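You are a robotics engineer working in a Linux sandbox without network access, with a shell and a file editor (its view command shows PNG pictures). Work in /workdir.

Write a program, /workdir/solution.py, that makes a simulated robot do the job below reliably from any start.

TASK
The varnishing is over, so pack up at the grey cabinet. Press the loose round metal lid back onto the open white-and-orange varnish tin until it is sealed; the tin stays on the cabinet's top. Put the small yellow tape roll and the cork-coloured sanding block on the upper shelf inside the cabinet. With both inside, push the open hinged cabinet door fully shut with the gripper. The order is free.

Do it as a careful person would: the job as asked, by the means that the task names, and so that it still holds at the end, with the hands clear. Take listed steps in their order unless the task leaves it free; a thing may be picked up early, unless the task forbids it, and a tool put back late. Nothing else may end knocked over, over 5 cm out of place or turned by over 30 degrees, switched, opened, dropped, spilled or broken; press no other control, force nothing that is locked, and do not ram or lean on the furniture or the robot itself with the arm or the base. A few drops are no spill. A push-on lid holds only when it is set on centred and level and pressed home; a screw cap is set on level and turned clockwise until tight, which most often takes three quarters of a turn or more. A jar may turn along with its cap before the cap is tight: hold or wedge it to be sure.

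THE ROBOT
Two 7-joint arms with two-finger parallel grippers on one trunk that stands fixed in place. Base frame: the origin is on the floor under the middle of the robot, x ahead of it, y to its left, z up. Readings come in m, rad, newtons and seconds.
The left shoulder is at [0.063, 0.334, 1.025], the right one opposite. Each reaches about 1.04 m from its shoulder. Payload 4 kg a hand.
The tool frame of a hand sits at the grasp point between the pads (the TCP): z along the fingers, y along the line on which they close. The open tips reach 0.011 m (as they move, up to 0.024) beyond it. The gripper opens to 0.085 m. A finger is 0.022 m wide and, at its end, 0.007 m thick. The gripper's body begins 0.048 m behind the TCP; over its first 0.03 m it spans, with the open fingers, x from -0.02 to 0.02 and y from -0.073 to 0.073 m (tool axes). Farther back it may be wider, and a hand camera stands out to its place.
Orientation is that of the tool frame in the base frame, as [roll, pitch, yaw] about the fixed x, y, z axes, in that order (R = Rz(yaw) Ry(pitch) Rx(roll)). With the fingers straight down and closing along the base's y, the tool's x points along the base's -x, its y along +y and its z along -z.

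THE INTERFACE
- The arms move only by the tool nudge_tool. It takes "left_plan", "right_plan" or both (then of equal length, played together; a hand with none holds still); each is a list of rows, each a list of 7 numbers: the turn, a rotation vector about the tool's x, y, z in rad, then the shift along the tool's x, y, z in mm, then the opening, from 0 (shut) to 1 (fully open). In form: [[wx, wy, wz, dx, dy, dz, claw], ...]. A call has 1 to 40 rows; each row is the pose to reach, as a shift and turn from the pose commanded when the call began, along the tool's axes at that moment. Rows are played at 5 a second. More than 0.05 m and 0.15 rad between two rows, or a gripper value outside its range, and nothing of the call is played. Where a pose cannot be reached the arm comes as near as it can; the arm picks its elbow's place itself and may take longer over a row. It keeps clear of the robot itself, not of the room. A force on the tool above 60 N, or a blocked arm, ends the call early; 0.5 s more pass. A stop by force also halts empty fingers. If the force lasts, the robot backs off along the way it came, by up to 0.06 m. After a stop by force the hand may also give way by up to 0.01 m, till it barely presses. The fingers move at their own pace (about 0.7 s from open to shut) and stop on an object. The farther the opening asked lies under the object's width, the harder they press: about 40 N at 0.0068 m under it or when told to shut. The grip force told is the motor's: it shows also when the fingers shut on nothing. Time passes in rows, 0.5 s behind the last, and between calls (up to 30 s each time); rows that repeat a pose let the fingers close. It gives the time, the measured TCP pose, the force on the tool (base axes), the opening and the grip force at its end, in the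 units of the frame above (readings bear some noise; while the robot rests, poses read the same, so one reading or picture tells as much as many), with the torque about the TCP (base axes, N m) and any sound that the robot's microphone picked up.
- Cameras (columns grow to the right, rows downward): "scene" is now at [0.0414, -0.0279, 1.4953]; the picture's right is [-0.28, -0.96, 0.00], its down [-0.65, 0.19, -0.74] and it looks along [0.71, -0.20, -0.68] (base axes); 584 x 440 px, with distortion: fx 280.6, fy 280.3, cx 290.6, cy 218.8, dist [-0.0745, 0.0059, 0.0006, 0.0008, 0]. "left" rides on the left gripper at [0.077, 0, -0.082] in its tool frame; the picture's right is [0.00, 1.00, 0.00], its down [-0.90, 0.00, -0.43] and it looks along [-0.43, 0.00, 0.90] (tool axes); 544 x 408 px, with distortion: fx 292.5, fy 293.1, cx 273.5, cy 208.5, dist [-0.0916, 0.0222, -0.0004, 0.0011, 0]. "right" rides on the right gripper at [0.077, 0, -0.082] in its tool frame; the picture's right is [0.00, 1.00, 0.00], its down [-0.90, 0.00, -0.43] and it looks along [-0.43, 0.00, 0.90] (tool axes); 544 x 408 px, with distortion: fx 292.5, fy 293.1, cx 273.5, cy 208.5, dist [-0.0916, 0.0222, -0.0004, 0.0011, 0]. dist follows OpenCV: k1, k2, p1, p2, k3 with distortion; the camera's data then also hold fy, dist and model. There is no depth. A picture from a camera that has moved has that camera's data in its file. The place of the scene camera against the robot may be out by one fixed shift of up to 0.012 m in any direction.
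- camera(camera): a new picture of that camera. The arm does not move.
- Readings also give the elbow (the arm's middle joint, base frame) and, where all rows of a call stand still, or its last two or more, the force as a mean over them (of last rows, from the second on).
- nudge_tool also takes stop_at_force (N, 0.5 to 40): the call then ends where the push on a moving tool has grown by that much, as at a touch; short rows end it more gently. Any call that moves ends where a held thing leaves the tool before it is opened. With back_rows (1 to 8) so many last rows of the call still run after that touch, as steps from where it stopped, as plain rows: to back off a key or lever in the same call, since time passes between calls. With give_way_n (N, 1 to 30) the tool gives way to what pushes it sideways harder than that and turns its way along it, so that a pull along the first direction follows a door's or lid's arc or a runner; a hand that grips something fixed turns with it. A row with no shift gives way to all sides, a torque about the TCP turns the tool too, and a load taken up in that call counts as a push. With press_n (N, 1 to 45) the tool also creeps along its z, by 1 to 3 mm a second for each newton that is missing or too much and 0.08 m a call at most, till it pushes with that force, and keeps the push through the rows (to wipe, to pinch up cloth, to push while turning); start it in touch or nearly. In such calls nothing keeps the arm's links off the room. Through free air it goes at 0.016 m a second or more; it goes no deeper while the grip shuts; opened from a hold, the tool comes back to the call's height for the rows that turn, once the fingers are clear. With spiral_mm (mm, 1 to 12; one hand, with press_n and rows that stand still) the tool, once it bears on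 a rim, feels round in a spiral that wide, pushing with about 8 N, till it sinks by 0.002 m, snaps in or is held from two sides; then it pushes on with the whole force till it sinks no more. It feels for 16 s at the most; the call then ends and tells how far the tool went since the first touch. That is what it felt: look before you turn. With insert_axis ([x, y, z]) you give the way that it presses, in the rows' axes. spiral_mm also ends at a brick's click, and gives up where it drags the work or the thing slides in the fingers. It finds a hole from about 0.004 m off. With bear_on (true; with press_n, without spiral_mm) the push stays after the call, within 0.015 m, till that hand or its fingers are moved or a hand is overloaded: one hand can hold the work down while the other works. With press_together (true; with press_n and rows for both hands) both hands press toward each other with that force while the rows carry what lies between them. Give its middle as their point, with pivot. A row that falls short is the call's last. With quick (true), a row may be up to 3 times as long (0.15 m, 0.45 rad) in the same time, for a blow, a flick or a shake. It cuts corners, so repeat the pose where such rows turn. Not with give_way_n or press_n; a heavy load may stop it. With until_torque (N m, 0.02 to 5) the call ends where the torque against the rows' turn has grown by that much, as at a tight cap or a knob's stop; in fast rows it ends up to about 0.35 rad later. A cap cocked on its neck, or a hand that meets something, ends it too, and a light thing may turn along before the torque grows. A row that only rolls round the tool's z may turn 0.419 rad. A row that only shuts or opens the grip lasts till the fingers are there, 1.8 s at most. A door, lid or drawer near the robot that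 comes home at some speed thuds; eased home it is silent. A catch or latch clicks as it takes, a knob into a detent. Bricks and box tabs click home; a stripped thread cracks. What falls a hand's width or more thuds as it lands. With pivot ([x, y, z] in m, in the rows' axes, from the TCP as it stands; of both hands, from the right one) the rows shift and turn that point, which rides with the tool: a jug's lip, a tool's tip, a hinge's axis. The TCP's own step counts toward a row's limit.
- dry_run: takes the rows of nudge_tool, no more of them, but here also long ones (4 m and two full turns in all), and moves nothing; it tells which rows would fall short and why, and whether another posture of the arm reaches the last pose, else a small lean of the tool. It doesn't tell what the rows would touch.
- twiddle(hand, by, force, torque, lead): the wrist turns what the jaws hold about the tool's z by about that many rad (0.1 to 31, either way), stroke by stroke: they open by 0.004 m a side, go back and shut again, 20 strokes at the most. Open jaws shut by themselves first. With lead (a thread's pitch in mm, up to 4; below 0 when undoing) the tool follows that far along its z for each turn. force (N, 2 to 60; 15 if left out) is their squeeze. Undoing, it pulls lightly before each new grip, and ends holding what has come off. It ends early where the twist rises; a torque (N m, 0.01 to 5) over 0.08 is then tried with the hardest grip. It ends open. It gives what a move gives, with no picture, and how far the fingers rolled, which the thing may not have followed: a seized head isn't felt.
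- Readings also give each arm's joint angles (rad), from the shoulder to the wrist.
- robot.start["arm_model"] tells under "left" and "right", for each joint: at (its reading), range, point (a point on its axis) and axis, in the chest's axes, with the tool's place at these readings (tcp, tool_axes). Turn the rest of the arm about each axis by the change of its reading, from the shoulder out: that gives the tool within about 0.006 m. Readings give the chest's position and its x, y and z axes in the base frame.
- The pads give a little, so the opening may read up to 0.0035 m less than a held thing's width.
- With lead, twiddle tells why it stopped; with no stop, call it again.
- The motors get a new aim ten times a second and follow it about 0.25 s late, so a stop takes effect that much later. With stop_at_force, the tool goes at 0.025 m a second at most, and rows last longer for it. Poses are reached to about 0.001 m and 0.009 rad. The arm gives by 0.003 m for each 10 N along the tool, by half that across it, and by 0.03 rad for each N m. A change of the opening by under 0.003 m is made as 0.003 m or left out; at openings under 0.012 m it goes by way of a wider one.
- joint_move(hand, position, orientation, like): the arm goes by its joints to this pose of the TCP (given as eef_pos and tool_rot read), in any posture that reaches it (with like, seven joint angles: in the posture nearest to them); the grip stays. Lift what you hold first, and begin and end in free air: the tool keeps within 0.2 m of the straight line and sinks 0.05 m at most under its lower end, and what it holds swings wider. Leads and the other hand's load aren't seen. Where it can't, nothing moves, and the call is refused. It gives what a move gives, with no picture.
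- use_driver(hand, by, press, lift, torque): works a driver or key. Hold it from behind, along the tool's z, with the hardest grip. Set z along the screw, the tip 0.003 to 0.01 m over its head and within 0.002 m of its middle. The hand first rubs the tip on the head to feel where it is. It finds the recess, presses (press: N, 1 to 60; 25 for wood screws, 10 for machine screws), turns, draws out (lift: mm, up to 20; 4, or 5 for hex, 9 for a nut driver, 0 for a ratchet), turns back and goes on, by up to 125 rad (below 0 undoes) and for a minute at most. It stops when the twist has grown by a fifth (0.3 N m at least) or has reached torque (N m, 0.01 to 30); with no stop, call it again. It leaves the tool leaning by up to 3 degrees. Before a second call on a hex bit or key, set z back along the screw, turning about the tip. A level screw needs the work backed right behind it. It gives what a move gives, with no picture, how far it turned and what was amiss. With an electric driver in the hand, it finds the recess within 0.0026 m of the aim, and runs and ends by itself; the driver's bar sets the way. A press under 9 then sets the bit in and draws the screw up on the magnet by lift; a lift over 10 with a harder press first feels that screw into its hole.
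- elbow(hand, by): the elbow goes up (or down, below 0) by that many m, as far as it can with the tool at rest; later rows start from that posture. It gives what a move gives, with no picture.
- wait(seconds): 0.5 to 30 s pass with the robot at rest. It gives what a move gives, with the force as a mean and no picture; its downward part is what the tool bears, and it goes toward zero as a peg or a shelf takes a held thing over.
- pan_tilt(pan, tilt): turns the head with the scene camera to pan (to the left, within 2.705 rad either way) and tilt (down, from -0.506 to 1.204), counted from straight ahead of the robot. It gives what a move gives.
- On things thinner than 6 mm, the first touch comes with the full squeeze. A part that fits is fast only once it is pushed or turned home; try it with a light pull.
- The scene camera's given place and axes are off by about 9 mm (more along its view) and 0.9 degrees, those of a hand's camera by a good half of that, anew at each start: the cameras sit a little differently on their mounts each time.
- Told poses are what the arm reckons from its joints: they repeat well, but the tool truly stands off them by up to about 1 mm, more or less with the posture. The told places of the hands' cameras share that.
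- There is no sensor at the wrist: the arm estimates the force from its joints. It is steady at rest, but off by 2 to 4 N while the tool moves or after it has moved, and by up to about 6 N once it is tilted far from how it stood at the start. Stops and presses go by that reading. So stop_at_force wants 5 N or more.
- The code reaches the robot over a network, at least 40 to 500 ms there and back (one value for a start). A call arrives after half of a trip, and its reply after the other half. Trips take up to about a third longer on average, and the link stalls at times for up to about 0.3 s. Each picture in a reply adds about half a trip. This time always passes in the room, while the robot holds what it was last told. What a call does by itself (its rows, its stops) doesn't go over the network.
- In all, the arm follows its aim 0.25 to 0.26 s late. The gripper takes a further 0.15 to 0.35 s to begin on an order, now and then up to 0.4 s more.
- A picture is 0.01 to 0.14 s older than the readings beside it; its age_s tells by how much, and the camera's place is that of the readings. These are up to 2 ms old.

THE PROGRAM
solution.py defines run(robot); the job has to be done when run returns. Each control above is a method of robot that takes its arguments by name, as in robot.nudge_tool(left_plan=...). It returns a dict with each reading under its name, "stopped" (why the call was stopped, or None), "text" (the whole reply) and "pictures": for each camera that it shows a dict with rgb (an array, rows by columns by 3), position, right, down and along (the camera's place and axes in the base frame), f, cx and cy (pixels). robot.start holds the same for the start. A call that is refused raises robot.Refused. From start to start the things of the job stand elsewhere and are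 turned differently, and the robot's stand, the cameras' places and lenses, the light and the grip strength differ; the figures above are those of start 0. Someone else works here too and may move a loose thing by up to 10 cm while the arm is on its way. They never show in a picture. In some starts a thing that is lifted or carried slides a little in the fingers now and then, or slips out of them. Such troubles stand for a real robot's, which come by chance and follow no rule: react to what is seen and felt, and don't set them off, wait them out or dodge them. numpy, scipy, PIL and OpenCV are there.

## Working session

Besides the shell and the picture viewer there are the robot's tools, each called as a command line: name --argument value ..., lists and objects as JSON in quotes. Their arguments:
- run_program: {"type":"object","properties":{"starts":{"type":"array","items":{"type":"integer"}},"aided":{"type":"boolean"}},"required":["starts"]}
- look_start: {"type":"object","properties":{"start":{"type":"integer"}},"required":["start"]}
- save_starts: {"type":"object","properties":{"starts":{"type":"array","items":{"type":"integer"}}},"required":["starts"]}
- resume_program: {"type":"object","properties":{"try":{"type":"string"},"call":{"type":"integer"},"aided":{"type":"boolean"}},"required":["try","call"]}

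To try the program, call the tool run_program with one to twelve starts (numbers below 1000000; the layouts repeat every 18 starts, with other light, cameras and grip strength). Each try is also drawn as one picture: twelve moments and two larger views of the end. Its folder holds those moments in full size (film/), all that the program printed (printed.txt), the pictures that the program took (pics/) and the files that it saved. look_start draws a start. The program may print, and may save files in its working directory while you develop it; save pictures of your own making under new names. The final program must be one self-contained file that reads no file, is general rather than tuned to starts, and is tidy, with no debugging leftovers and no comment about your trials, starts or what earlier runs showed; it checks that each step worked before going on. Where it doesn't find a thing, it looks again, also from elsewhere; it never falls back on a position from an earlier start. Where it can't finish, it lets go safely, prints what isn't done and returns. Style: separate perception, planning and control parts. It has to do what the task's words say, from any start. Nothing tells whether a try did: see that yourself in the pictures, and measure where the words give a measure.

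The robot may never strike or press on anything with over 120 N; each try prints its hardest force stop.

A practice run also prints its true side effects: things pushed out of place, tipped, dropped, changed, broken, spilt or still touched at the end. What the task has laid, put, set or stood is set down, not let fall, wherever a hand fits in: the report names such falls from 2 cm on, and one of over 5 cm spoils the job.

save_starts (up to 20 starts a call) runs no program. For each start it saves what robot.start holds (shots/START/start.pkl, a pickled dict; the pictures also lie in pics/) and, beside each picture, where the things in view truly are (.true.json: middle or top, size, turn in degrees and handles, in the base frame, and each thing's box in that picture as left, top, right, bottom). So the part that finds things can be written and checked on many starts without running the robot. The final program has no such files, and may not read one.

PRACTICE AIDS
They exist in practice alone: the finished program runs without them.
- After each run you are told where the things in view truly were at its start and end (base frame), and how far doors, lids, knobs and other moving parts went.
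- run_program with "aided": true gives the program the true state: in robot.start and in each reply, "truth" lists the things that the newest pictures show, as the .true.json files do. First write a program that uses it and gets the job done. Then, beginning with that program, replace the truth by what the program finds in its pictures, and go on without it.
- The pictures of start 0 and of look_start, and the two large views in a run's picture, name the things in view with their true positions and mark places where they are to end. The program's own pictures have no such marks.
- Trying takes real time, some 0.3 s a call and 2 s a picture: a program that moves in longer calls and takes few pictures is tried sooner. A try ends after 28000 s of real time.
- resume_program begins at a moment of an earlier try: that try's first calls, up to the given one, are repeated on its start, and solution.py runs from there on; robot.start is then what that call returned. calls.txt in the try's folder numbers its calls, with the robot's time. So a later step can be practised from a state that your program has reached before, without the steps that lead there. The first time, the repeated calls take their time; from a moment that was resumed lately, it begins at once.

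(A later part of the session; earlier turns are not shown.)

```bash
cd /workdir/dev; ls; wc -l *.py; cat e_job.py
```

```text
a_head.py
b_cab.py
b_perc.py
b_top.py
base0.py
build.sh
c_opts.py
c_plan.py
c_plan_015.py
d_ctrl.py
dbg.py
e1.py
e2.py
e3.py
e4.py
e5.py
e6.py
e7.py
e_job.py
e_job_013.py
e_job_015.py
e_job_022.py
ed.py
errs.pkl
geo.py
kin0.py
lg.sh
mont.py
off.py
rep.py
scenes.py
sum.sh
t1.py
t10.py
t11.py
t12.py
t13.py
t14.py
t15.py
t16.py
t17.py
t18.py
t19.py
t2.py
t20.py
t21.py
t22.py
t23.py
t24.py
t25.py
t26.py
t27.py
t28.py
t29.py
t3.py
t30.py
t31.py
t4.py
t5.py
t6.py
t7.py
t8.py
t9.py
unused.py
x1.py
x2.py
xlib.py
   151 a_head.py
   127 b_cab.py
   236 b_perc.py
   154 b_top.py
    50 base0.py
   235 c_opts.py
   316 c_plan.py
   290 c_plan_015.py
   142 d_ctrl.py
    34 dbg.py
    17 e1.py
    32 e2.py
    50 e3.py
    16 e4.py
    20 e5.py
    19 e6.py
     7 e7.py
   682 e_job.py
   558 e_job_013.py
   620 e_job_015.py
   671 e_job_022.py
     4 ed.py
    28 geo.py
    34 kin0.py
     9 mont.py
    18 off.py
    19 rep.py
    12 scenes.py
    16 t1.py
    19 t10.py
    37 t11.py
    12 t12.py
    15 t13.py
    25 t14.py
    37 t15.py
    29 t16.py
    11 t17.py
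    15 t18.py
    32 t19.py
    10 t2.py
    22 t20.py
    10 t21.py
    23 t22.py
    21 t23.py
    15 t24.py
    12 t25.py
    23 t26.py
    20 t27.py
    16 t28.py
    33 t29.py
    32 t3.py
    25 t30.py
    21 t31.py
    33 t4.py
     9 t5.py
     9 t6.py
    11 t7.py
    19 t8.py
    29 t9.py
    30 unused.py
    10 x1.py
    28 x2.py
    35 xlib.py
  5295 total


# ======================================================================================
# The job
# ======================================================================================

Held = namedtuple("Held", "name thing balls way_back")
Carry = namedtuple("Carry", "hand load take put route sway")

LEEWAYS = (0.0, 0.015, 0.06)    # by how much the clutter may be taken as smaller, where the fingers feel their way
SWAYS = (1.0, 4.0)              # how unsteadily a thing may be carried; the second only where the first allows no route


class Worker:
    """Moves about the cabinet with one hand at a time, and keeps the scene up to date by looking."""

    def __init__(self, robot):
        self.body, self.scene = Body(robot), None
        self.hand = None            # the hand at work; the other one is parked
        self.held = None            # what it has taken off the top and not yet set down
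        self.camera_errors = {}

    # ---- getting about ----

    def solids(self, without=(), leeway=0.0):
        scene, cabinet = self.scene, self.scene.cabinet
        solids = furniture(cabinet) + door_solids(cabinet, cabinet.door) + [Shrunk("clutter", scene.clutter, leeway)]
        solids += [thing_solid(name, thing) for name, thing in {**scene.on_top, **scene.on_shelf}.items()]
        if "tin" not in scene.on_top:
            anywhere = np.array([DEPTH / 2, HALF_WIDTH, TIN_HEIGHT])
            solids.append(Solid("tin", cabinet.place([DEPTH / 2, 0, TOP_Z]), anywhere, cabinet.yaw))
        return [solid for solid in solids if solid.name not in without]

    def planner(self, hand, opening=None, without=(), more=(), leeway=0.0, other_posture=None, **details):
        body = self.body
        details.setdefault("load", self.held.balls if self.held and hand == self.hand else ())
        return Planner(body.arms[hand], body.posture(hand), body.balls(OTHER[hand], other_posture),
                       self.solids(without, leeway) + list(more), body.opening(hand) if opening is None else opening, **details)

    def plans(self, hand, options, leeways=LEEWAYS, **details):
        """The plans for the options, with the least leeway that allows any."""
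        for leeway in leeways if "touch" in details else leeways[:1]:
            plans = self.planner(hand, leeway=leeway, **details).plans(options)
            if plans:
                return plans
        return []

    def reach(self, options, hand=None, **details):
        """Bring the hand to the first pose of the best option that it can carry out; return that plan."""
        hand = hand or self.hand
        plans, failure = self.plans(hand, options, **details), NoWay("no way to reach it")
        for sway, plan in product(SWAYS if self.held else (np.inf,), plans[:2] + plans[2::4][:4]):
            try:
                DBG('plan', len(options), len(plans), round(plan.cost, 2), plan.note, plan.first, sway)
                self.body.travel(hand, self.route(hand, plan.first, sway=sway))
                return plan
            except NoWay as refusal:
                DBG('NO ROUTE', refusal)
                failure = refusal
        raise failure

    def route(self, hand, posture, **details):
        route = self.planner(hand).route(posture, **details)
        if route is None:
            raise NoWay("no free route leads there")
        return route

    def park(self, hand):
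        self.reach(parking_options(hand), hand)

    def parked_posture(self, hand):
        """The posture that the hand has, or would have, while the other one works."""
        plans = self.plans(hand, parking_options(hand)) if hand == self.hand else []
        return plans[0].first if plans else self.body.posture(hand)

    def prospects(self, hand, options, **details):
        """The plans that the hand would have, with the other one parked."""
        return self.plans(hand, options, other_posture=self.parked_posture(OTHER[hand]), **details)

    def best_carry(self, name, holds, sway):
        """The best way to take a thing, carry it and put it down; or None.

        holds has, for each way of holding it: the hand, the balls that it then fills, and the plans for taking and for putting.
        """
        pairs = [(hand, load, *best_pair(takes, puts, self.body.posture(hand)))
                 for hand, load, takes, puts in holds if takes and puts]
        for hand, load, take, put, _ in sorted(pairs, key=lambda pair: pair[-1] + 0.7 * (pair[0] != self.hand))[:4]:
            planner = self.planner(hand, without=(name,), load=load, other_posture=self.parked_posture(OTHER[hand]))
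            route = planner.route(put.first, take.last, sway)
            DBG('carry', name, hand, take.note, put.note, 'sway', sway, 'route', route and len(route))
            if route is not None:
                return Carry(hand, load, take, put, route, sway)
        return None

    def begin(self, carry):
        """Bring the carry's hand to where it starts to take the thing."""
        self.work_with(carry.hand)
        self.calibrate()
        self.body.travel(carry.hand, self.route(carry.hand, carry.take.first))

    def work_with(self, hand):
        if hand != self.hand:
            self.park(OTHER[hand])
            self.hand = hand

    def reach_with_either(self, options, **details):
        """As reach, but the other hand takes over where the working one finds no way."""
        try:
            return self.reach(options, **details)
        except NoWay:
            if not self.prospects(OTHER[self.hand], options, **details):
                raise
        self.work_with(OTHER[self.hand])
        return self.reach(options, **details)

    def outward(self, point, hand=None):
        return heading_of(point - self.body.arms[hand or self.hand].shoulder)

    # ---- looking ----

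    def view(self, camera, picture=None):
        doubt = 0.035 if camera == "scene" else 0.0 if camera in self.camera_errors else 0.012
        picture = picture or self.body.picture(camera)
        return View(picture, self.camera_errors.get(camera, np.zeros(6)), self.body.all_balls(), doubt)

    def blinds(self, point):
        """The solids that may hide the point from a camera."""
        return [solid for solid in self.solids() if solid.name in ("tin", "top", "left half", "door")
                and solid.distance(point) > 0.02]

    def face(self, point, distance, turn=0.0, pitch=0.9):
        """Hold the hand's camera so that it shows the point, and take a picture."""
        self.reach(look_options(point, distance, self.outward(point) + turn, pitch, self.blinds(point)))
        return self.view(self.hand)

    def face_door(self):
        return self.face(self.scene.cabinet.place([-0.05, -0.22, DOOR_TOP]), 0.26, pitch=0.8)

    def study(self, view, target=None):
        seen = self.scene.take_in(view, target)
        self.scene.carve(view)
        DBG('study', target, seen and (seen.place, round(seen.score, 2), round(seen.doubt, 4)), REPORT(self))
        return seen

    def find(self, name, turn=0.0, pitch=0.9):
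        """Look closely at a thing on the top, and search for it if it is not where it was."""
        self.calibrate()
        for attempt, more in enumerate((0.0, 0.6, -0.6, 0.0)):
            if name not in self.scene.on_top:
                self.search(name)
            thing = self.scene.on_top[name]
            top = thing.place + UP * thing.shape.heights[-1]
            view = self.face(top, 0.14 + 0.04 * attempt, turn + more, pitch - 0.1 * attempt)
            if self.study(view, name):
                return self.scene.on_top[name]
            if attempt:
                del self.scene.on_top[name]
        raise NotFound(f"the {name} was not found")

    def search(self, name):
        """Look over the whole top, from the head and then from several places of the hand."""
        self.scene.take_in(self.view("scene"), name)
        for u, v, turn in ((0.2, 0.0, 0.0), (0.2, 0.22, 0.0), (0.2, -0.22, 0.0), (0.3, -0.1, 0.7), (0.3, 0.1, -0.7)):
            if name in self.scene.on_top:
                return
            with suppress(NoWay):
                self.study(self.face(self.scene.cabinet.place([u, v, TOP_Z]), 0.26, turn), name)
        if name not in self.scene.on_top:
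            raise NotFound(f"the {name} was not found on the top")

    def locate_cabinet(self):
        """Find the cabinet in the first pictures, turning the head if need be, and note what stands on it."""
        views = {camera: self.view(camera, picture) for camera, picture in self.body.readings["pictures"].items()}
        for pan in (0.0, -0.5, 0.5, None):
            cabinet, clearness = find_cabinet([views["scene"]])
            DBG('cabinet', cabinet.origin, np.degrees([cabinet.yaw, cabinet.door]), clearness)
            if clearness > 0.18:
                break
            if pan is None:
                raise Trouble("the cabinet was not found")
            self.body.turn_head(pan, 0.8)
            views["scene"] = self.view("scene")
        closer, clearness = refine_cabinet([views[hand] for hand in HANDS], cabinet)
        self.scene = Scene(closer if clearness > 0.15 else cabinet)
        for camera in ("scene", *HANDS):
            self.scene.take_in(views[camera])
        DBG('start', REPORT(self))

    def calibrate(self):
        """Learn how the working hand's camera sits, by viewing one thing from several poses; then measure the cabinet."""
        for name, pitch in (("lid", 0.8), ("lid", 0.6), ("tape", 0.9), ("block", 0.9), ("lid", 1.1)):
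            if self.hand in self.camera_errors:
                return
            if name in self.scene.wanted:
                with suppress(NoWay, NotFound):
                    self.calibrate_on(name, pitch)
        if self.hand not in self.camera_errors:
            raise Trouble("the hand's camera could not be calibrated")

    def calibrate_on(self, name, pitch):
        if name not in self.scene.on_top:
            self.search(name)
        top = UP * self.scene.on_top[name].shape.heights[-1]
        point = self.scene.on_top[name].place + top
        plan = self.reach(calibration_options(point, self.outward(point), pitch, self.blinds(point)))
        views, shots = [], []
        for pose in plan.poses:
            if views:
                self.body.go(self.hand, pose)
            views.append(self.view(self.hand))
            seen = self.scene.spot(views[-1], name)
            if seen is not None:
                shots.append((views[-1].picture, views[-1].project(seen.place + top)[0], seen.place))
                self.scene.on_top[name] = seen
        if len(shots) < 4:
            return
        error, misfit = mounting_error(shots, point[2])
        DBG('calibration', len(shots), error, misfit)
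        if misfit > 2.5:
            return
        views = [view.corrected(error) for view in views]
        if not self.camera_errors:
            views.append(self.face_door().corrected(error))
            self.measure_cabinet([views[0], *views[-2:]])
        self.camera_errors[self.hand] = error
        for view in views:
            self.study(view)

    def measure_cabinet(self, views):
        cabinet, clearness = refine_cabinet(views, self.scene.cabinet)
        DBG('cabinet', cabinet.origin, np.degrees([cabinet.yaw, cabinet.door]), clearness)
        if clearness < 0.15:
            raise NotFound("the cabinet did not show clearly")
        self.scene.cabinet, self.scene.clutter = cabinet, Clutter(cabinet)

    # ---- holding ----

    def take(self, name, balls, least_opening, way_back):
        """Note that the hand holds a thing, which those balls fill.

        way_back tells how to put it back: the poses over its place, down there and away, and the opening that lets it go.
        """
        self.held = Held(name, self.scene.on_top.pop(name), balls, way_back)
        self.scene.wanted.discard(name)
        self.body.least_opening[self.hand] = least_opening

    def set_down(self, down, away, opening):
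        """Lower the held thing till it rests, let go and draw back."""
        if self.body.feel(self.hand, shifted(down, -UP * 0.002), 6) > 0.008:
            self.body.feel(self.hand, shifted(down, -UP * 0.002), 10)
        self.body.grip(self.hand, opening)
        self.held = None
        self.body.move(self.hand, away, speed=0.06)
        self.body.grip(self.hand, FULL_OPENING)

    def empty_hand(self):
        """After a trouble, put back what is still held. What has slipped out is to be sought below the hand."""
        if self.held is None:
            return
        name, thing, _, (over, down, away, opening) = self.held
        if self.hand in self.body.least_opening:
            self.reach([Option(0.0, [over, down])], touch=("top",))
            self.set_down(down, away, opening)
        else:
            thing, self.held = thing._replace(place=self.body.pose(self.hand).p), None
            self.body.grip(self.hand, FULL_OPENING)
        self.scene.expect(name, thing)


class Sealing:
    """Brings the lid to the front edge, pinches it, sets it on the tin, centres it and presses it home."""

    aim = "the lid pressed onto the tin"

    def __init__(self, worker):
        self.worker, self.body = worker, worker.body
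        self.done = False
        self.carrier = None         # the hand that took the lid to the tin, as long as it may lie there
        self.came_along = 0.0       # the heading along which it came
        self.sounds_before = 0      # how many sounds had been heard by then
        self.centrings = 0
< truncated lines 414-507 >
...tin.place) < 0.006 + seen.doubt + 0.006 * confirmed:
                return plan
            confirmed = flat_distance(worker.find("tin").place, tin.place) < 0.005
        raise Trouble("the tin did not stay in place")

    def look_at_lid(self):
        """Where the lid lies on the tin. If it is not there, both are to be sought on the top again."""
        worker, scene = self.worker, self.worker.scene
        worker.work_with(self.carrier)
        for attempt, turn in enumerate((0.0, 0.6, -0.6) if "tin" in scene.on_top else ()):
            rim = at_height(scene.on_top["tin"].place, RIM_Z)
            seen = scene.spot_lid_on_tin(worker.face(rim, 0.11 + 0.05 * attempt, turn, 0.8))
            if seen is not None:
                DBG('lid on tin', seen.place, seen.place - scene.on_top["tin"].place, seen.score)
                scene.wanted -= {"tin", "lid"}
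                scene.on_top.pop("lid", None)
                return at_height(seen.place, TOP_Z)
        self.carrier = None
        scene.wanted |= {"tin", "lid"}
        raise Trouble("the lid is not on the tin")

    def centre_and_press(self):
        """Each centring shoves the tin a little, so it is done a few times at most."""
        scene = self.worker.scene
        lid = self.look_at_lid()
        while self.centrings < 5:
            if flat_distance(lid, scene.on_top["tin"].place) > 0.035:
                # The tin has been moved, with the lid on it.
                short = 0.0 if self.centrings else LID_SET_SHORT
                scene.on_top["tin"] = scene.on_top["tin"]._replace(place=lid + short * level(self.came_along))
            tin, offset = scene.on_top["tin"], scene.on_top["tin"].place - lid
            if np.linalg.norm(offset) > 0.008:
                heading = heading_of(offset)
            else:
                heading = self.came_along + 0.5 * np.sin(1.6 * self.centrings)
            self.centre(tin, heading)
            self.centrings += 1
            lid = self.look_at_lid()
            if flat_distance(lid, tin.place + CENTRING_SHOVE * level(heading)) < 0.007:
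                scene.on_top["tin"] = tin._replace(place=lid)
                if self.press(lid):
                    return
        raise Trouble("the lid did not snap home")

    def centre(self, tin, heading):
        options = centring_options(tin, heading)
        _, start, end = self.worker.reach_with_either(options, opening=CENTRING_OPENING, touch=("tin",)).poses
        body, hand = self.body, self.worker.hand
        body.grip(hand, CENTRING_OPENING)
        body.go(hand, start)
        body.feel(hand, end, 10)
        body.move(hand, start, speed=0.06)
        body.grip(hand, FULL_OPENING)

    def press(self, place):
        """Press the lid's middle ever harder; tell whether it snapped home."""
        options = press_options(place, self.worker.outward(place))
        _, over, on_lid = self.worker.reach_with_either(options, opening=0.0, touch=("tin",)).poses
        body, hand = self.body, self.worker.hand
        body.grip(hand, 0.0)
        body.go(hand, over)
        if abs(body.feel(hand, shifted(on_lid, -UP * 0.008), 5, speed=0.012) - 0.008) < 0.005:
            for force in (26, 35, 43):
                body.press(hand, -UP, force)
                if body.heard("snap", self.sounds_before):
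                    break
        body.rise(hand, HOVER + 0.02)
        body.grip(hand, FULL_OPENING)
        return body.heard("snap", self.sounds_before)


class Shelving:
    """Puts one thing on the upper shelf; first sets it down elsewhere on the top if no hand can take it there at once."""

    def __init__(self, worker, name):
        self.worker, self.body, self.name = worker, worker.body, name
        self.aim = f"the {name} on the upper shelf"
        self.missed = []            # the headings and pitches of the grasps that have failed where it lies now
        self.looked_with = set()    # the hands that have looked at it closely
        self.stagings = 0           # how often it has been set down elsewhere on the top
        self.regrips = 0            # how often it has been let go again because it sat badly in the fingers

    @property
    def done(self):
        return self.name in self.worker.scene.on_shelf

    def run(self):
        for _ in range(5):
            try:
                self.worker.find(self.name, 0.5)
            except NotFound:
                if not self.seen_on_shelf(self.worker.scene.cabinet.place([0.12, HINGE_V / 2, SHELF_Z])):
                    raise
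            else:
                self.looked_with.add(self.worker.hand)
                self.fetch(self.worker.find(self.name, -0.5))
            if self.done:
                return
        raise Trouble("it could not be laid so that a hand can shelve it")

    def fetch(self, thing):
        worker, body = self.worker, self.body
        carry, to_shelf, leeway = self.choose_carry(thing)
        hand = carry.hand
        if leeway and hand not in self.looked_with:
            # The other hand's camera will tell better how much room there is.
            worker.work_with(hand)
            return
        self.missed.append(carry.take.note)
        worker.begin(carry)
        hold, hover, grasp = self.pick(thing, *carry.take.note)
        self.missed = []
        worker.take(self.name, carry.load, grasp_width(thing.shape) - 0.012, (hover, grasp, hover, FULL_OPENING))
        body.go(hand, hover)
        for posture in worker.route(hand, carry.put.first, sway=carry.sway, known=carry.route):
            # As long as it can be put back on the top, a thing that has slid is taken anew.
            if self.regrips < 3 and body.pose(hand).p[2] > TOP_Z and hold.has_slid(worker.view(hand), body.pose(hand)):
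                self.regrips += 1
                raise Trouble("it slid in the fingers")
            body.travel(hand, [posture])
        (self.put_on_shelf if to_shelf else self.put_on_top)(carry.put, thing.shape)

    def choose_carry(self, thing):
        """The most careful carry that is possible, whether it goes straight to the shelf, and the leeway that it needs."""
        worker, cabinet, shape = self.worker, self.worker.scene.cabinet, thing.shape

        @lru_cache(None)
        def takes(hand, pitch, leeway):
            options = grasp_options(thing, pitch, worker.outward(thing.place, hand), self.missed)
            return worker.prospects(hand, options, leeways=(leeway,), opening=FULL_OPENING, without=(self.name,), touch=("top",))

        @lru_cache(None)
        def puts(hand, pitch, to_shelf):
            if to_shelf:
                options = shelf_options(cabinet, shape, pitch) if pitch in SHELF_PITCHES else []
            else:
                taker = max(HANDS, key=lambda each: sum(len(puts(each, slope, True)) for slope in SHELF_PITCHES))
                options = staging_options(cabinet, shape, pitch, self.body.arms[taker].shoulder)
            return worker.prospects(hand, options, opening=FULL_OPENING, without=(self.name,),
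                                    touch=("shelf" if to_shelf else "top",), load=load_balls(shape, pitch))

        def risk(way):
            to_shelf, leeway, sway = way
            return (0 if to_shelf else 2 + 3 * self.stagings) + leeway * (100 + 50 * len(self.missed)) + sway

        for to_shelf, leeway, sway in sorted(product((True, False), LEEWAYS, SWAYS), key=risk):
            holds = [(hand, load_balls(shape, pitch), takes(hand, pitch, leeway), puts(hand, pitch, to_shelf))
                     for hand in HANDS for pitch in GRASP_PITCHES if takes(hand, pitch, leeway)]
            carry = worker.best_carry(self.name, holds, sway)
            if carry is not None:
                DBG('grasp', self.name, carry.hand, np.degrees(carry.take.note), to_shelf, leeway, sway)
                return carry, to_shelf, leeway
        raise NoWay("neither hand can take it")

    def pick(self, thing, heading, pitch):
        """Take a last look at the thing and close the hand on it; return its hold, and the poses over it and on it."""
        worker, body, hand = self.worker, self.body, self.worker.hand
        seen = worker.study(worker.view(hand), self.name)
        turn = np.pi if seen is None or seen.shape is not thing.shape else min(wrap(grasp_headings(seen) - heading), key=abs)
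        if abs(turn) > 0.15 or flat_distance(seen.place, thing.place) > 0.008 + seen.doubt + thing.doubt:
            self.missed = self.missed if seen is None else []
            raise Trouble("it no longer lay where it was seen")
        hover, grasp, _ = grasp_chain(seen, heading + turn, pitch)
        body.go(hand, hover)
        width = grasp_width(seen.shape)
        if body.feel(hand, grasp, 8, speed=0.025) < 0.005 and width - 0.008 < body.grip(hand, 0.0) < width + 0.005:
            view = worker.view(hand)
            gripped = worker.scene.spot(view, self.name)
            DBG('held: gripped', gripped and (gripped.place - seen.place, gripped.score))
            if self.regrips >= 3 or (gripped is not None and flat_distance(gripped.place, seen.place) < 0.012):
                return Hold(view, body.pose(hand), seen), hover, grasp
            self.regrips += 1
        body.grip(hand, FULL_OPENING)
        body.move(hand, hover)
        raise Trouble("the fingers missed it")

    def put_on_shelf(self, plan, shape):
        worker, body, hand = self.worker, self.body, self.worker.hand
        outside, over, down = plan.poses
        try:
            body.go(hand, over, speed=0.18)
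            worker.set_down(down, over, FULL_OPENING)
            worker.scene.on_shelf[self.name] = Sighting(*plan.note, shape, doubt=0.02)
        finally:
            body.move(hand, outside)
        self.seen_on_shelf(plan.note[0])

    def put_on_top(self, plan, shape):
        over, down = plan.poses
        self.worker.set_down(down, over, FULL_OPENING)
        self.worker.scene.expect(self.name, Sighting(*plan.note, shape))
        self.stagings += 1

    def seen_on_shelf(self, place):
        """Does the thing show on the shelf, from where the hand is or from elsewhere?"""
        worker, scene = self.worker, self.worker.scene
        for turn in (None, 0.0, 0.5, -0.5):
            with suppress(NoWay):
                view = worker.view(worker.hand) if turn is None else worker.face(place, 0.25, turn, 0.6)
                seen = scene.spot_on_shelf(view, self.name)
                DBG('shelf', self.name, seen and (scene.cabinet.local(seen.place), seen.place - place, seen.score))
                if seen is not None:
                    scene.on_shelf[self.name] = seen
                    return True
        return False


class Shutting:
    """Swings the door round from above, then pushes it home from the front."""

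    aim = "the door shut"

    def __init__(self, worker):
        self.worker, self.body = worker, worker.body
        self.done = False

    def run(self):
        if self.look_at_door() > DOOR_AJAR + 0.15:
            self.swing_round()
            if self.look_at_door() > DOOR_AJAR + 0.15:
                raise Trouble("the door did not swing round")
        self.push_home()
        if self.look_at_door() > 0:
            raise Trouble("the door did not stay shut")
        self.done = True

    def look_at_door(self):
        """The door's angle: as a picture shows it stand out, else as the hand has left it."""
        cabinet = self.worker.scene.cabinet
        seen = door_angle(self.worker.face_door(), cabinet)
        DBG('door', seen and np.degrees(seen))
        cabinet.door = cabinet.door if seen is None else seen
        return cabinet.door

    def swing_round(self):
        worker, body, cabinet = self.worker, self.body, self.worker.scene.cabinet
        swept = [solid for angle in np.linspace(DOOR_AJAR, cabinet.door, 14) for solid in door_solids(cabinet, angle)]
        options = door_swing_options(cabinet)
        hover, start, *arc, _ = worker.reach_with_either(options, opening=0.0, more=swept, touch=("door",)).poses
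        hand = worker.hand
        body.grip(hand, 0.0)
        if body.feel(hand, start, 8, speed=0.025) < 0.005 and not body.move(hand, *arc, speed=0.05):
            cabinet.door = DOOR_AJAR
        body.rise(hand, hover.p[2] - body.aim[hand].p[2])
        body.grip(hand, FULL_OPENING)

    def push_home(self):
        """Push till the catch has clicked and the fingers feel the door flush with the cabinet's front."""
        worker, body, cabinet = self.worker, self.body, self.worker.scene.cabinet
        _, *arc, shut = worker.reach_with_either(door_home_options(cabinet), opening=0.0, without=("door", "handle"),
                                                 more=door_solids(cabinet, 0.0), touch=("door",)).poses
        hand, sounds_before = worker.hand, len(body.sounds)

        def gap():
            return (shut.p - body.pose(hand).p) @ cabinet.inward

        body.grip(hand, 0.0)
        body.move(hand, *arc, speed=0.05)
        body.feel(hand, shifted(shut, cabinet.inward * 0.008), 7)
        for force in (18, 30, 44):
            if gap() < (0.004 if body.heard("click", sounds_before) else 0.0):
                break
            body.press(hand, cabinet.inward, force)
        left_open = gap()
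        DBG('door gap', left_open, body.heard("click", sounds_before))
        body.move(hand, shifted(shut, -cabinet.inward * (left_open + 0.08)))
        body.grip(hand, FULL_OPENING)
        cabinet.door = left_open / DOOR_WIDTH if left_open > 0.004 else 0.0


def pursue(worker, task, hand, troubles):
    """Try a task a few times, beginning with that hand."""
    for attempt in range(6):
        try:
            DBG('=====', task.aim, hand, attempt)
            worker.empty_hand()
            if attempt == 0 or worker.hand is None:
                worker.work_with(hand)
            task.run()
            return
        except troubles as trouble:
            DBG('TROUBLE', traceback.format_exc())
            DUMP(worker)
            print(f"To get {task.aim}: {trouble}.")
            if isinstance(trouble, (NoWay, NotFound)):
                return


def run(robot):
    worker, troubles = Worker(robot), (Trouble, robot.Refused)
    shelving, shutting = [Shelving(worker, "tape"), Shelving(worker, "block")], Shutting(worker)
    tasks = [*shelving, shutting, Sealing(worker)]
    try:
        worker.locate_cabinet()
    except troubles as trouble:
        print(f"Nothing is done: {trouble}.")
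        return
    for hand in ("right", "left", "right"):
        for task in tasks:
            if not task.done and (task is not shutting or all(each.done for each in shelving)):
                pursue(worker, task, hand, troubles)
    with suppress(*troubles):
        worker.empty_hand()
        worker.park(worker.hand or "right")
    DUMP(worker, 'end')
    DBG('END', [task.done for task in tasks], worker.body.readings['clock'])
    for task in tasks:
        print(f"{'Done' if task.done else 'Not done'}: {task.aim}.")
```

```bash
cd /workdir/dev; cat c_opts.py; cat x2.py; cat build.sh; cat sum.sh
```

```text
HAND_CAMERA = np.array([0.077, 0.0, -0.082])    # in the tool frame
HOVER = 0.065               # how high over a grasp the hand stops for a last look

LID_AT_EDGE = 0.027         # how far behind the front edge the lid's middle is brought, so that it overhangs
PINCH_DEPTH = 0.016         # how far the fingers reach over the lid
LID_SET_SHORT = 0.021       # how far short of the tin's middle the lid is set on, so that the lower finger passes the rim
CENTRING_SHOVE = 0.004      # how far the tin is shoved along with the lid, so that both are sure to lie against the fingers
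PUSH_OPENING, PINCH_OPENING, RELEASE_OPENING, CENTRING_OPENING = 0.04, 0.04, 0.03, 0.06
LID_LOAD = [(x, 0.0, tip_reach(0) - PINCH_DEPTH + LID_RADIUS + z, 0.004)
            for x, z, _ in circle(0.0, 0.049, np.arange(12) * np.pi / 6)]
GRASP_PITCHES = np.radians([30, 40, 50, 60, 75, 90])
SHELF_PITCHES = GRASP_PITCHES[:4]
DOOR_AJAR = np.radians(35)  # how far the door is swung from above, before it is pushed home from the front


def degrees(first, last, step):
    return np.radians(np.arange(first, last + step / 2, step))


def tip_pose(point, axes, opening):
    """The pose in which the lowest edge of the finger tips is at the point."""
    return Pose(point - axes @ [-FINGER_WIDTH / 2, 0.0, tip_reach(opening)], axes)


def pointing(point, heading, pitch, distance, roll=0.0):
    axes = hand_axes(heading, pitch, roll)
    return Pose(point - axes[:, 2] * distance, axes)


def in_sight(pose, point, solids):
    """Does the hand's camera, in that pose, have a clear line to the point?"""
    camera = pose.p + pose.R @ HAND_CAMERA
    line = np.linspace(camera, point + 0.05 * unit(camera - point), 20)
    return all(solid.distance(line).min() > 0.02 for solid in solids)


def parking_options(hand):
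    side = 1 if hand == "left" else -1
    return [Option(8 * abs(x - 0.12) + 8 * abs(y - 0.52) + 5 * abs(z - 1.22),
                   [Pose(np.array([x, side * y, z]), hand_axes(heading, np.pi / 2))])
            for x in (0.12, 0.22, 0.32) for y in (0.32, 0.42, 0.52) for z in (1.12, 1.22) for heading in degrees(-180, 120, 60)]


def look_options(point, distance, heading, pitch, blinds):
    """Poses that show the point; the nearer to that distance, heading and pitch the better."""
    options = [Option(2 * abs(turn) + 3 * abs(tilt - pitch) + 12 * more, [pointing(point, heading + turn, tilt, distance + more)])
               for turn in degrees(-75, 75, 15) for tilt in degrees(15, 85, 10) for more in (0.0, 0.07, 0.15)]
    return [option for option in options if in_sight(option.poses[0], point, blinds)]


def calibration_options(point, heading, pitch, blinds):
    """Chains of poses that show the point from near and far, at both sides of the picture, and with the hand rolled."""
    def chain(heading, pitch, near, roll):
        aside = 0.65 * near * level(heading + np.pi / 2)
        return [pointing(point, heading, pitch, near + 0.12),
                pointing(point + aside, heading, pitch, near), pointing(point - aside, heading, pitch, near),
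                pointing(point, heading, pitch, near, roll), pointing(point, heading, pitch, near + 0.12, roll)]

    options = [Option(2 * abs(turn) + 4 * abs(tilt - pitch) + 20 * (near - 0.13), chain(heading + turn, tilt, near, roll))
               for turn in degrees(-45, 45, 15) for tilt in degrees(35, 65, 10) for near in (0.13, 0.19) for roll in (-1.5, 1.5)]
    return [option for option in options if all(in_sight(pose, point, blinds) for pose in option.poses)]


def grasp_width(shape):
    return 2 * shape.half[1]


def grasp_pose(place, shape, heading, pitch):
    """The pose that holds a thing across its width, as it lies at that place with its length along the heading."""
    axes, height = hand_axes(heading, pitch), shape.heights[-1]
    past_middle = min(0.4 * height, 0.014) * np.cos(pitch) - FINGER_WIDTH / 2 * np.sin(pitch)
    tips = place + level(heading) * past_middle + UP * max(0.003, height - 0.048 * np.sin(pitch))
    return tip_pose(tips, axes, grasp_width(shape))


def load_balls(shape, pitch):
    """Balls in the tool frame that fill a held thing."""
    radius, pose = min(0.015, shape.heights[-1] / 2), grasp_pose(np.zeros(3), shape, 0.0, pitch)
    if shape.corner == shape.half[0]:
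        middles = circle(0.0, shape.corner - radius, degrees(0, 315, 45))
    else:
        middles = np.mgrid[-1:1:5j, -1:1:3j, 0:1].reshape(3, -1).T * np.r_[shape.half - radius + 0.003, 0]
    return np.column_stack([(middles + UP * radius - pose.p) @ pose.R, np.full(len(middles), radius)])


def grasp_headings(thing):
    round_thing = thing.shape.corner == thing.shape.half[0]
    return degrees(-180, 170, 10) if round_thing else thing.yaw + np.array([0.0, np.pi])


def grasp_chain(thing, heading, pitch):
    grasp = grasp_pose(thing.place, thing.shape, heading, pitch)
    return [shifted(grasp, UP * HOVER), grasp, shifted(grasp, UP * HOVER)]


def grasp_options(thing, pitch, outward, missed):
    """Grasps from above the thing; missed holds the headings and pitches of those that have failed."""
    return [Option(0.5 * abs(wrap(heading - outward)) + abs(pitch - 0.9)
                   + sum(2 * np.exp(-(wrap(heading - h) ** 2 + (pitch - p) ** 2) / 0.1) for h, p in missed),
                   grasp_chain(thing, heading, pitch), (heading, pitch))
            for heading in grasp_headings(thing)]


def shelf_options(cabinet, shape, pitch):
    """Chains that bring a held thing in over the shelf and down onto it. The sides are filled first."""
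    options = []
    for u in (0.115, 0.15, 0.21):
        for v in (-0.075, -0.10, -0.14, -0.18, -0.22, -0.26):
            for turn in degrees(-45, 45, 15):
                place = cabinet.place([u, v, SHELF_Z])
                down = grasp_pose(place, shape, cabinet.yaw + turn, pitch)
                over = shifted(down, UP * 0.045)
                outside = shifted(over, UP * 0.02 - level(cabinet.yaw + turn) * (u + 0.08) / np.cos(turn))
                options.append(Option(0.5 * abs(turn) + 4 * abs(u - 0.14) - 6 * abs(v + 0.17), [outside, over, down],
                                      (place, cabinet.yaw + turn)))
    return options


def staging_options(cabinet, shape, pitch, toward):
    """Chains that set a held thing down on the front of the top, pointing away from a shoulder at toward."""
    options = []
    for u in (0.085, 0.125, 0.165):
        for v in np.arange(-0.28, 0.29, 0.04):
            place = cabinet.place([u, v, TOP_Z])
            for turn in degrees(-180, 165, 15):
                askew = abs((turn + np.pi / 2) % np.pi - np.pi / 2)
                down = grasp_pose(place, shape, heading_of(place - toward) + turn, pitch)
                options.append(Option(3 * askew + 8 * abs(flat_distance(place, toward) - 0.6) + 3 * u,
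                                      [shifted(down, UP * HOVER), down], (place, heading_of(place - toward) + turn)))
    return [option for option in options if option.cost < 5]


def lid_push_options(cabinet, lid, obstacles):
    """Chains in which the two finger tips come down behind the lid and draw it to the front edge."""
    behind, options = np.sqrt(LID_RADIUS ** 2 - (PUSH_OPENING / 2) ** 2), []
    for turn in degrees(-60, 60, 15):
        heading = cabinet.yaw + turn
        goal = lid.place - level(heading) * (cabinet.local(lid.place)[0] - LID_AT_EDGE) / np.cos(turn)
        swept = np.linspace(lid.place, goal, 12)[1:] + UP * 0.002
        blocked = any(solid.distance(swept).min() < LID_RADIUS - 0.003 for solid in obstacles)
        if blocked or abs(cabinet.local(goal)[1]) > HALF_WIDTH - 0.08:
            continue
        for pitch in degrees(40, 90, 10):
            start, end = (tip_pose(point + UP * 0.001, hand_axes(heading, pitch), PUSH_OPENING)
                          for point in (lid.place + level(heading) * (behind + 0.008), goal + level(heading) * behind))
            options.append(Option(2 * abs(turn) + 3 * abs(pitch - 1.22),
                                  [shifted(start, UP * HOVER), start, end, shifted(end, UP * HOVER)], goal))
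    return options


def pinch_pose(middle, heading, roll):
    """The pose in which the level hand pinches the near edge of a lid whose underside has that middle."""
    point = middle + UP * 0.0025 - level(heading) * (LID_RADIUS - PINCH_DEPTH + tip_reach(0))
    return Pose(point, hand_axes(heading, 0.0, roll))


def set_on_chain(tin, heading, roll):
    """High over the tin, just over it, down, and away."""
    down = pinch_pose(at_height(tin.place, RIM_Z + 0.0005) - level(heading) * LID_SET_SHORT, heading, roll)
    return [shifted(down, UP * 0.09 - level(heading) * 0.01), shifted(down, UP * 0.025), down,
            shifted(down, -level(heading) * 0.045)]


def set_on_options(cabinet, tin, roll):
    return [Option(0.3 * abs(turn), set_on_chain(tin, cabinet.yaw + turn, roll), cabinet.yaw + turn)
            for turn in degrees(-90, 75, 15)]


def pinch_chain(lid, heading, roll):
    """Down in front of the lid, in over its edge, and up."""
    pinch = pinch_pose(lid.place, heading, roll)
    before = shifted(pinch, -level(heading) * 0.04)
    return [shifted(before, UP * 0.11), before, pinch, shifted(pinch, UP * 0.03), shifted(pinch, UP * 0.15)]


def pinch_options(cabinet, lid, roll):
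    """Pinches that are turned no more than leaves the lower finger clear of the top's edge."""
    return [Option(1.5 * abs(turn), pinch_chain(lid, cabinet.yaw + turn, roll), roll) for turn in degrees(-30, 30, 10)
            if (LID_RADIUS - PINCH_DEPTH) * np.cos(turn) - FINGER_WIDTH / 2 * abs(np.sin(turn)) > cabinet.local(lid.place)[0]]


def centring_options(tin, heading):
    """Chains in which the two finger tips push the lid along the rim till they meet the tin, and a little further."""
    contact, options = np.sqrt(TIN_RADIUS ** 2 - (CENTRING_OPENING / 2) ** 2) - 0.002 - CENTRING_SHOVE, []
    for turn in degrees(-30, 30, 7.5):
        axes = hand_axes(heading + turn, np.radians(15))
        tips = at_height(tin.place, RIM_Z + 0.002) - level(heading + turn) * contact
        end = Pose(tips - axes[:, 2] * tip_reach(CENTRING_OPENING), axes)
        start = shifted(end, -level(heading + turn) * 0.06)
        options.append(Option(4 * abs(turn), [shifted(start, UP * 0.04), start, end]))
    return options


def press_chain(place, heading, pitch):
    on_lid = tip_pose(at_height(place, RIM_Z + LID_HEIGHT), hand_axes(heading, pitch), 0.0)
    return [shifted(on_lid, UP * HOVER - level(heading) * 0.02), shifted(on_lid, UP * 0.012), on_lid]


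def press_options(place, outward):
    return [Option(0.5 * abs(turn) + 1.5 * abs(pitch - 1.4), press_chain(place, outward + turn, pitch))
            for turn in degrees(-60, 60, 20) for pitch in degrees(40, 90, 10)]


def against_door(cabinet, angle, along, z, axes):
    """The pose in which the shut fingers just touch the door's outer face, with their tips at height z."""
    pose, out = tip_pose(cabinet.on_door(along, 0.0, z, angle), axes, 0.0), -level(cabinet.yaw + angle)
    corners = np.array([[x, y, tip_reach(0) - back] for x in (-FINGER_WIDTH / 2, FINGER_WIDTH / 2)
                        for y in (-FINGER_THICKNESS, FINGER_THICKNESS) for back in np.arange(0.0, 0.04, 0.005)]) @ axes.T + pose.p
    depth = (cabinet.on_door(along, 0.0, z, angle) - corners[corners[:, 2] < DOOR_TOP + 0.002]) @ out
    return shifted(pose, out * depth.max())


def door_swing_options(cabinet):
    """Chains in which the shut fingers come down behind the door's top edge and swing it till it is ajar."""
    angles, options = np.linspace(cabinet.door + 0.08, DOOR_AJAR, 9), []
    for along in (0.19, 0.24, 0.29):
        for turn in degrees(-90, 60, 15):
            for pitch in degrees(55, 85, 10):
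                for share in (0.0, 0.5):
                    headings = cabinet.yaw + turn + share * (angles - angles[0])
                    arc = [against_door(cabinet, angle, along, DOOR_TOP - 0.024, hand_axes(heading, pitch))
                           for angle, heading in zip(angles, headings)]
                    options.append(Option(5 * (0.29 - along) + 0.5 * share + abs(pitch - 1.3),
                                          [shifted(arc[0], UP * 0.07), *arc, shifted(arc[-1], UP * 0.07)]))
    return options


def door_home_options(cabinet):
    """Chains in which the shut finger tips push the door's face from ajar to shut."""
    angles = np.linspace(cabinet.door + 0.2, 0.0, 6)
    return [Option(8 * (0.30 - along) + abs(turn) + abs(pitch - 0.35) + 3 * (0.82 - z),
                   [against_door(cabinet, angle, along, z, hand_axes(cabinet.yaw + turn, pitch)) for angle in angles])
            for along in (0.30, 0.26) for z in (0.82, 0.74) for turn in degrees(-45, 45, 15) for pitch in degrees(5, 50, 15)]

def _exp(self):
    global CENTRING_SHOVE
    w=self.worker; scene=w.scene; rb=self.body.robot; body=self.body
    def truth():
        r=rb.camera(camera=w.hand); self.body.listen(r)
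        t={x['name'][:3]:x for x in r['truth'] if x['name'] in('lid','wood varnish tin')}
        if len(t)<2: return None
        truth.tin=np.array(t['woo']['centre'])
        return (1000*(np.array(t['lid']['centre'])-t['woo']['centre']))[:2].round().tolist(), t['woo']['centre'][:2], t['woo']['tilt'], t['lid']['foot_top_z']
    lid=self.look_at_lid(); tin=scene.on_top['tin']; heading=heading_of(tin.place-lid)
    print('set',truth(),'heading',round(np.degrees(heading)))
    side=1 if int(truth.tin[0]*1000)%2 else -1
    tin=tin._replace(place=at_height(truth.tin,TOP_Z)+side*0.004*level(heading+np.pi/2))
    CENTRING_SHOVE=0.0
    _, start, end = w.reach_with_either(centring_options(tin, heading), opening=CENTRING_OPENING, touch=("tin",)).poses
    hand=w.hand; way=unit(end.p-start.p)
    body.grip(hand, CENTRING_OPENING); body.go(hand, start)
    for s in (0.0,0.004,0.007,0.010,0.013):
        body.feel(hand, shifted(end,way*s), 10); print('shove',s,truth(),body.readings[hand+'_contact_force'],body.opening(hand))
    body.move(hand, start, speed=0.06); print('back',truth())
    body.grip(hand, FULL_OPENING)
    lid=self.look_at_lid()
    ok=self.press(lid); print('pressed',truth(),ok)
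Sealing.centre_and_press=_exp
def run(robot):
    worker=Worker(robot); worker.locate_cabinet()
    pursue(worker,Sealing(worker),'right',(Trouble,robot.Refused))
#!/bin/sh
cd /workdir/dev
if [ "$1" = final ]; then cat a_head.py b_perc.py b_cab.py b_top.py c_plan.py c_opts.py d_ctrl.py e_job.py | grep -v -E '^\s*(DBG|LOG|SNAP|DUMP)\(' > ../solution.py
else cat a_head.py b_perc.py b_cab.py b_top.py c_plan.py c_opts.py d_ctrl.py dbg.py e_job.py $1 > ../solution.py; fi
python -c "import ast;ast.parse(open('/workdir/solution.py').read())" && wc -l ../solution.py
#!/bin/sh
# per-run digest: sum.sh PREFIX
for d in /workdir/runs/$1*; do echo "## $(basename $d)"; grep -E '^(study [a-z]|=====|leeway|grasp|shelf|before|lid on|door|END|REFUSED|touch|calibration|held|NO ROUTE|<run_path>)|feel<set_down|heard|stopped' $d/log.txt | sed -E 's/np.float(64|32)//g;s/array//g;s/ tin\(.*//;s/ (lid|tape|block)\(.*//;s/<run_path>.//;s/  +/ /g;s/(\.[0-9]{4})[0-9]+/\1/g;s/[()]//g' | cut -c1-${2:-130}; done
```

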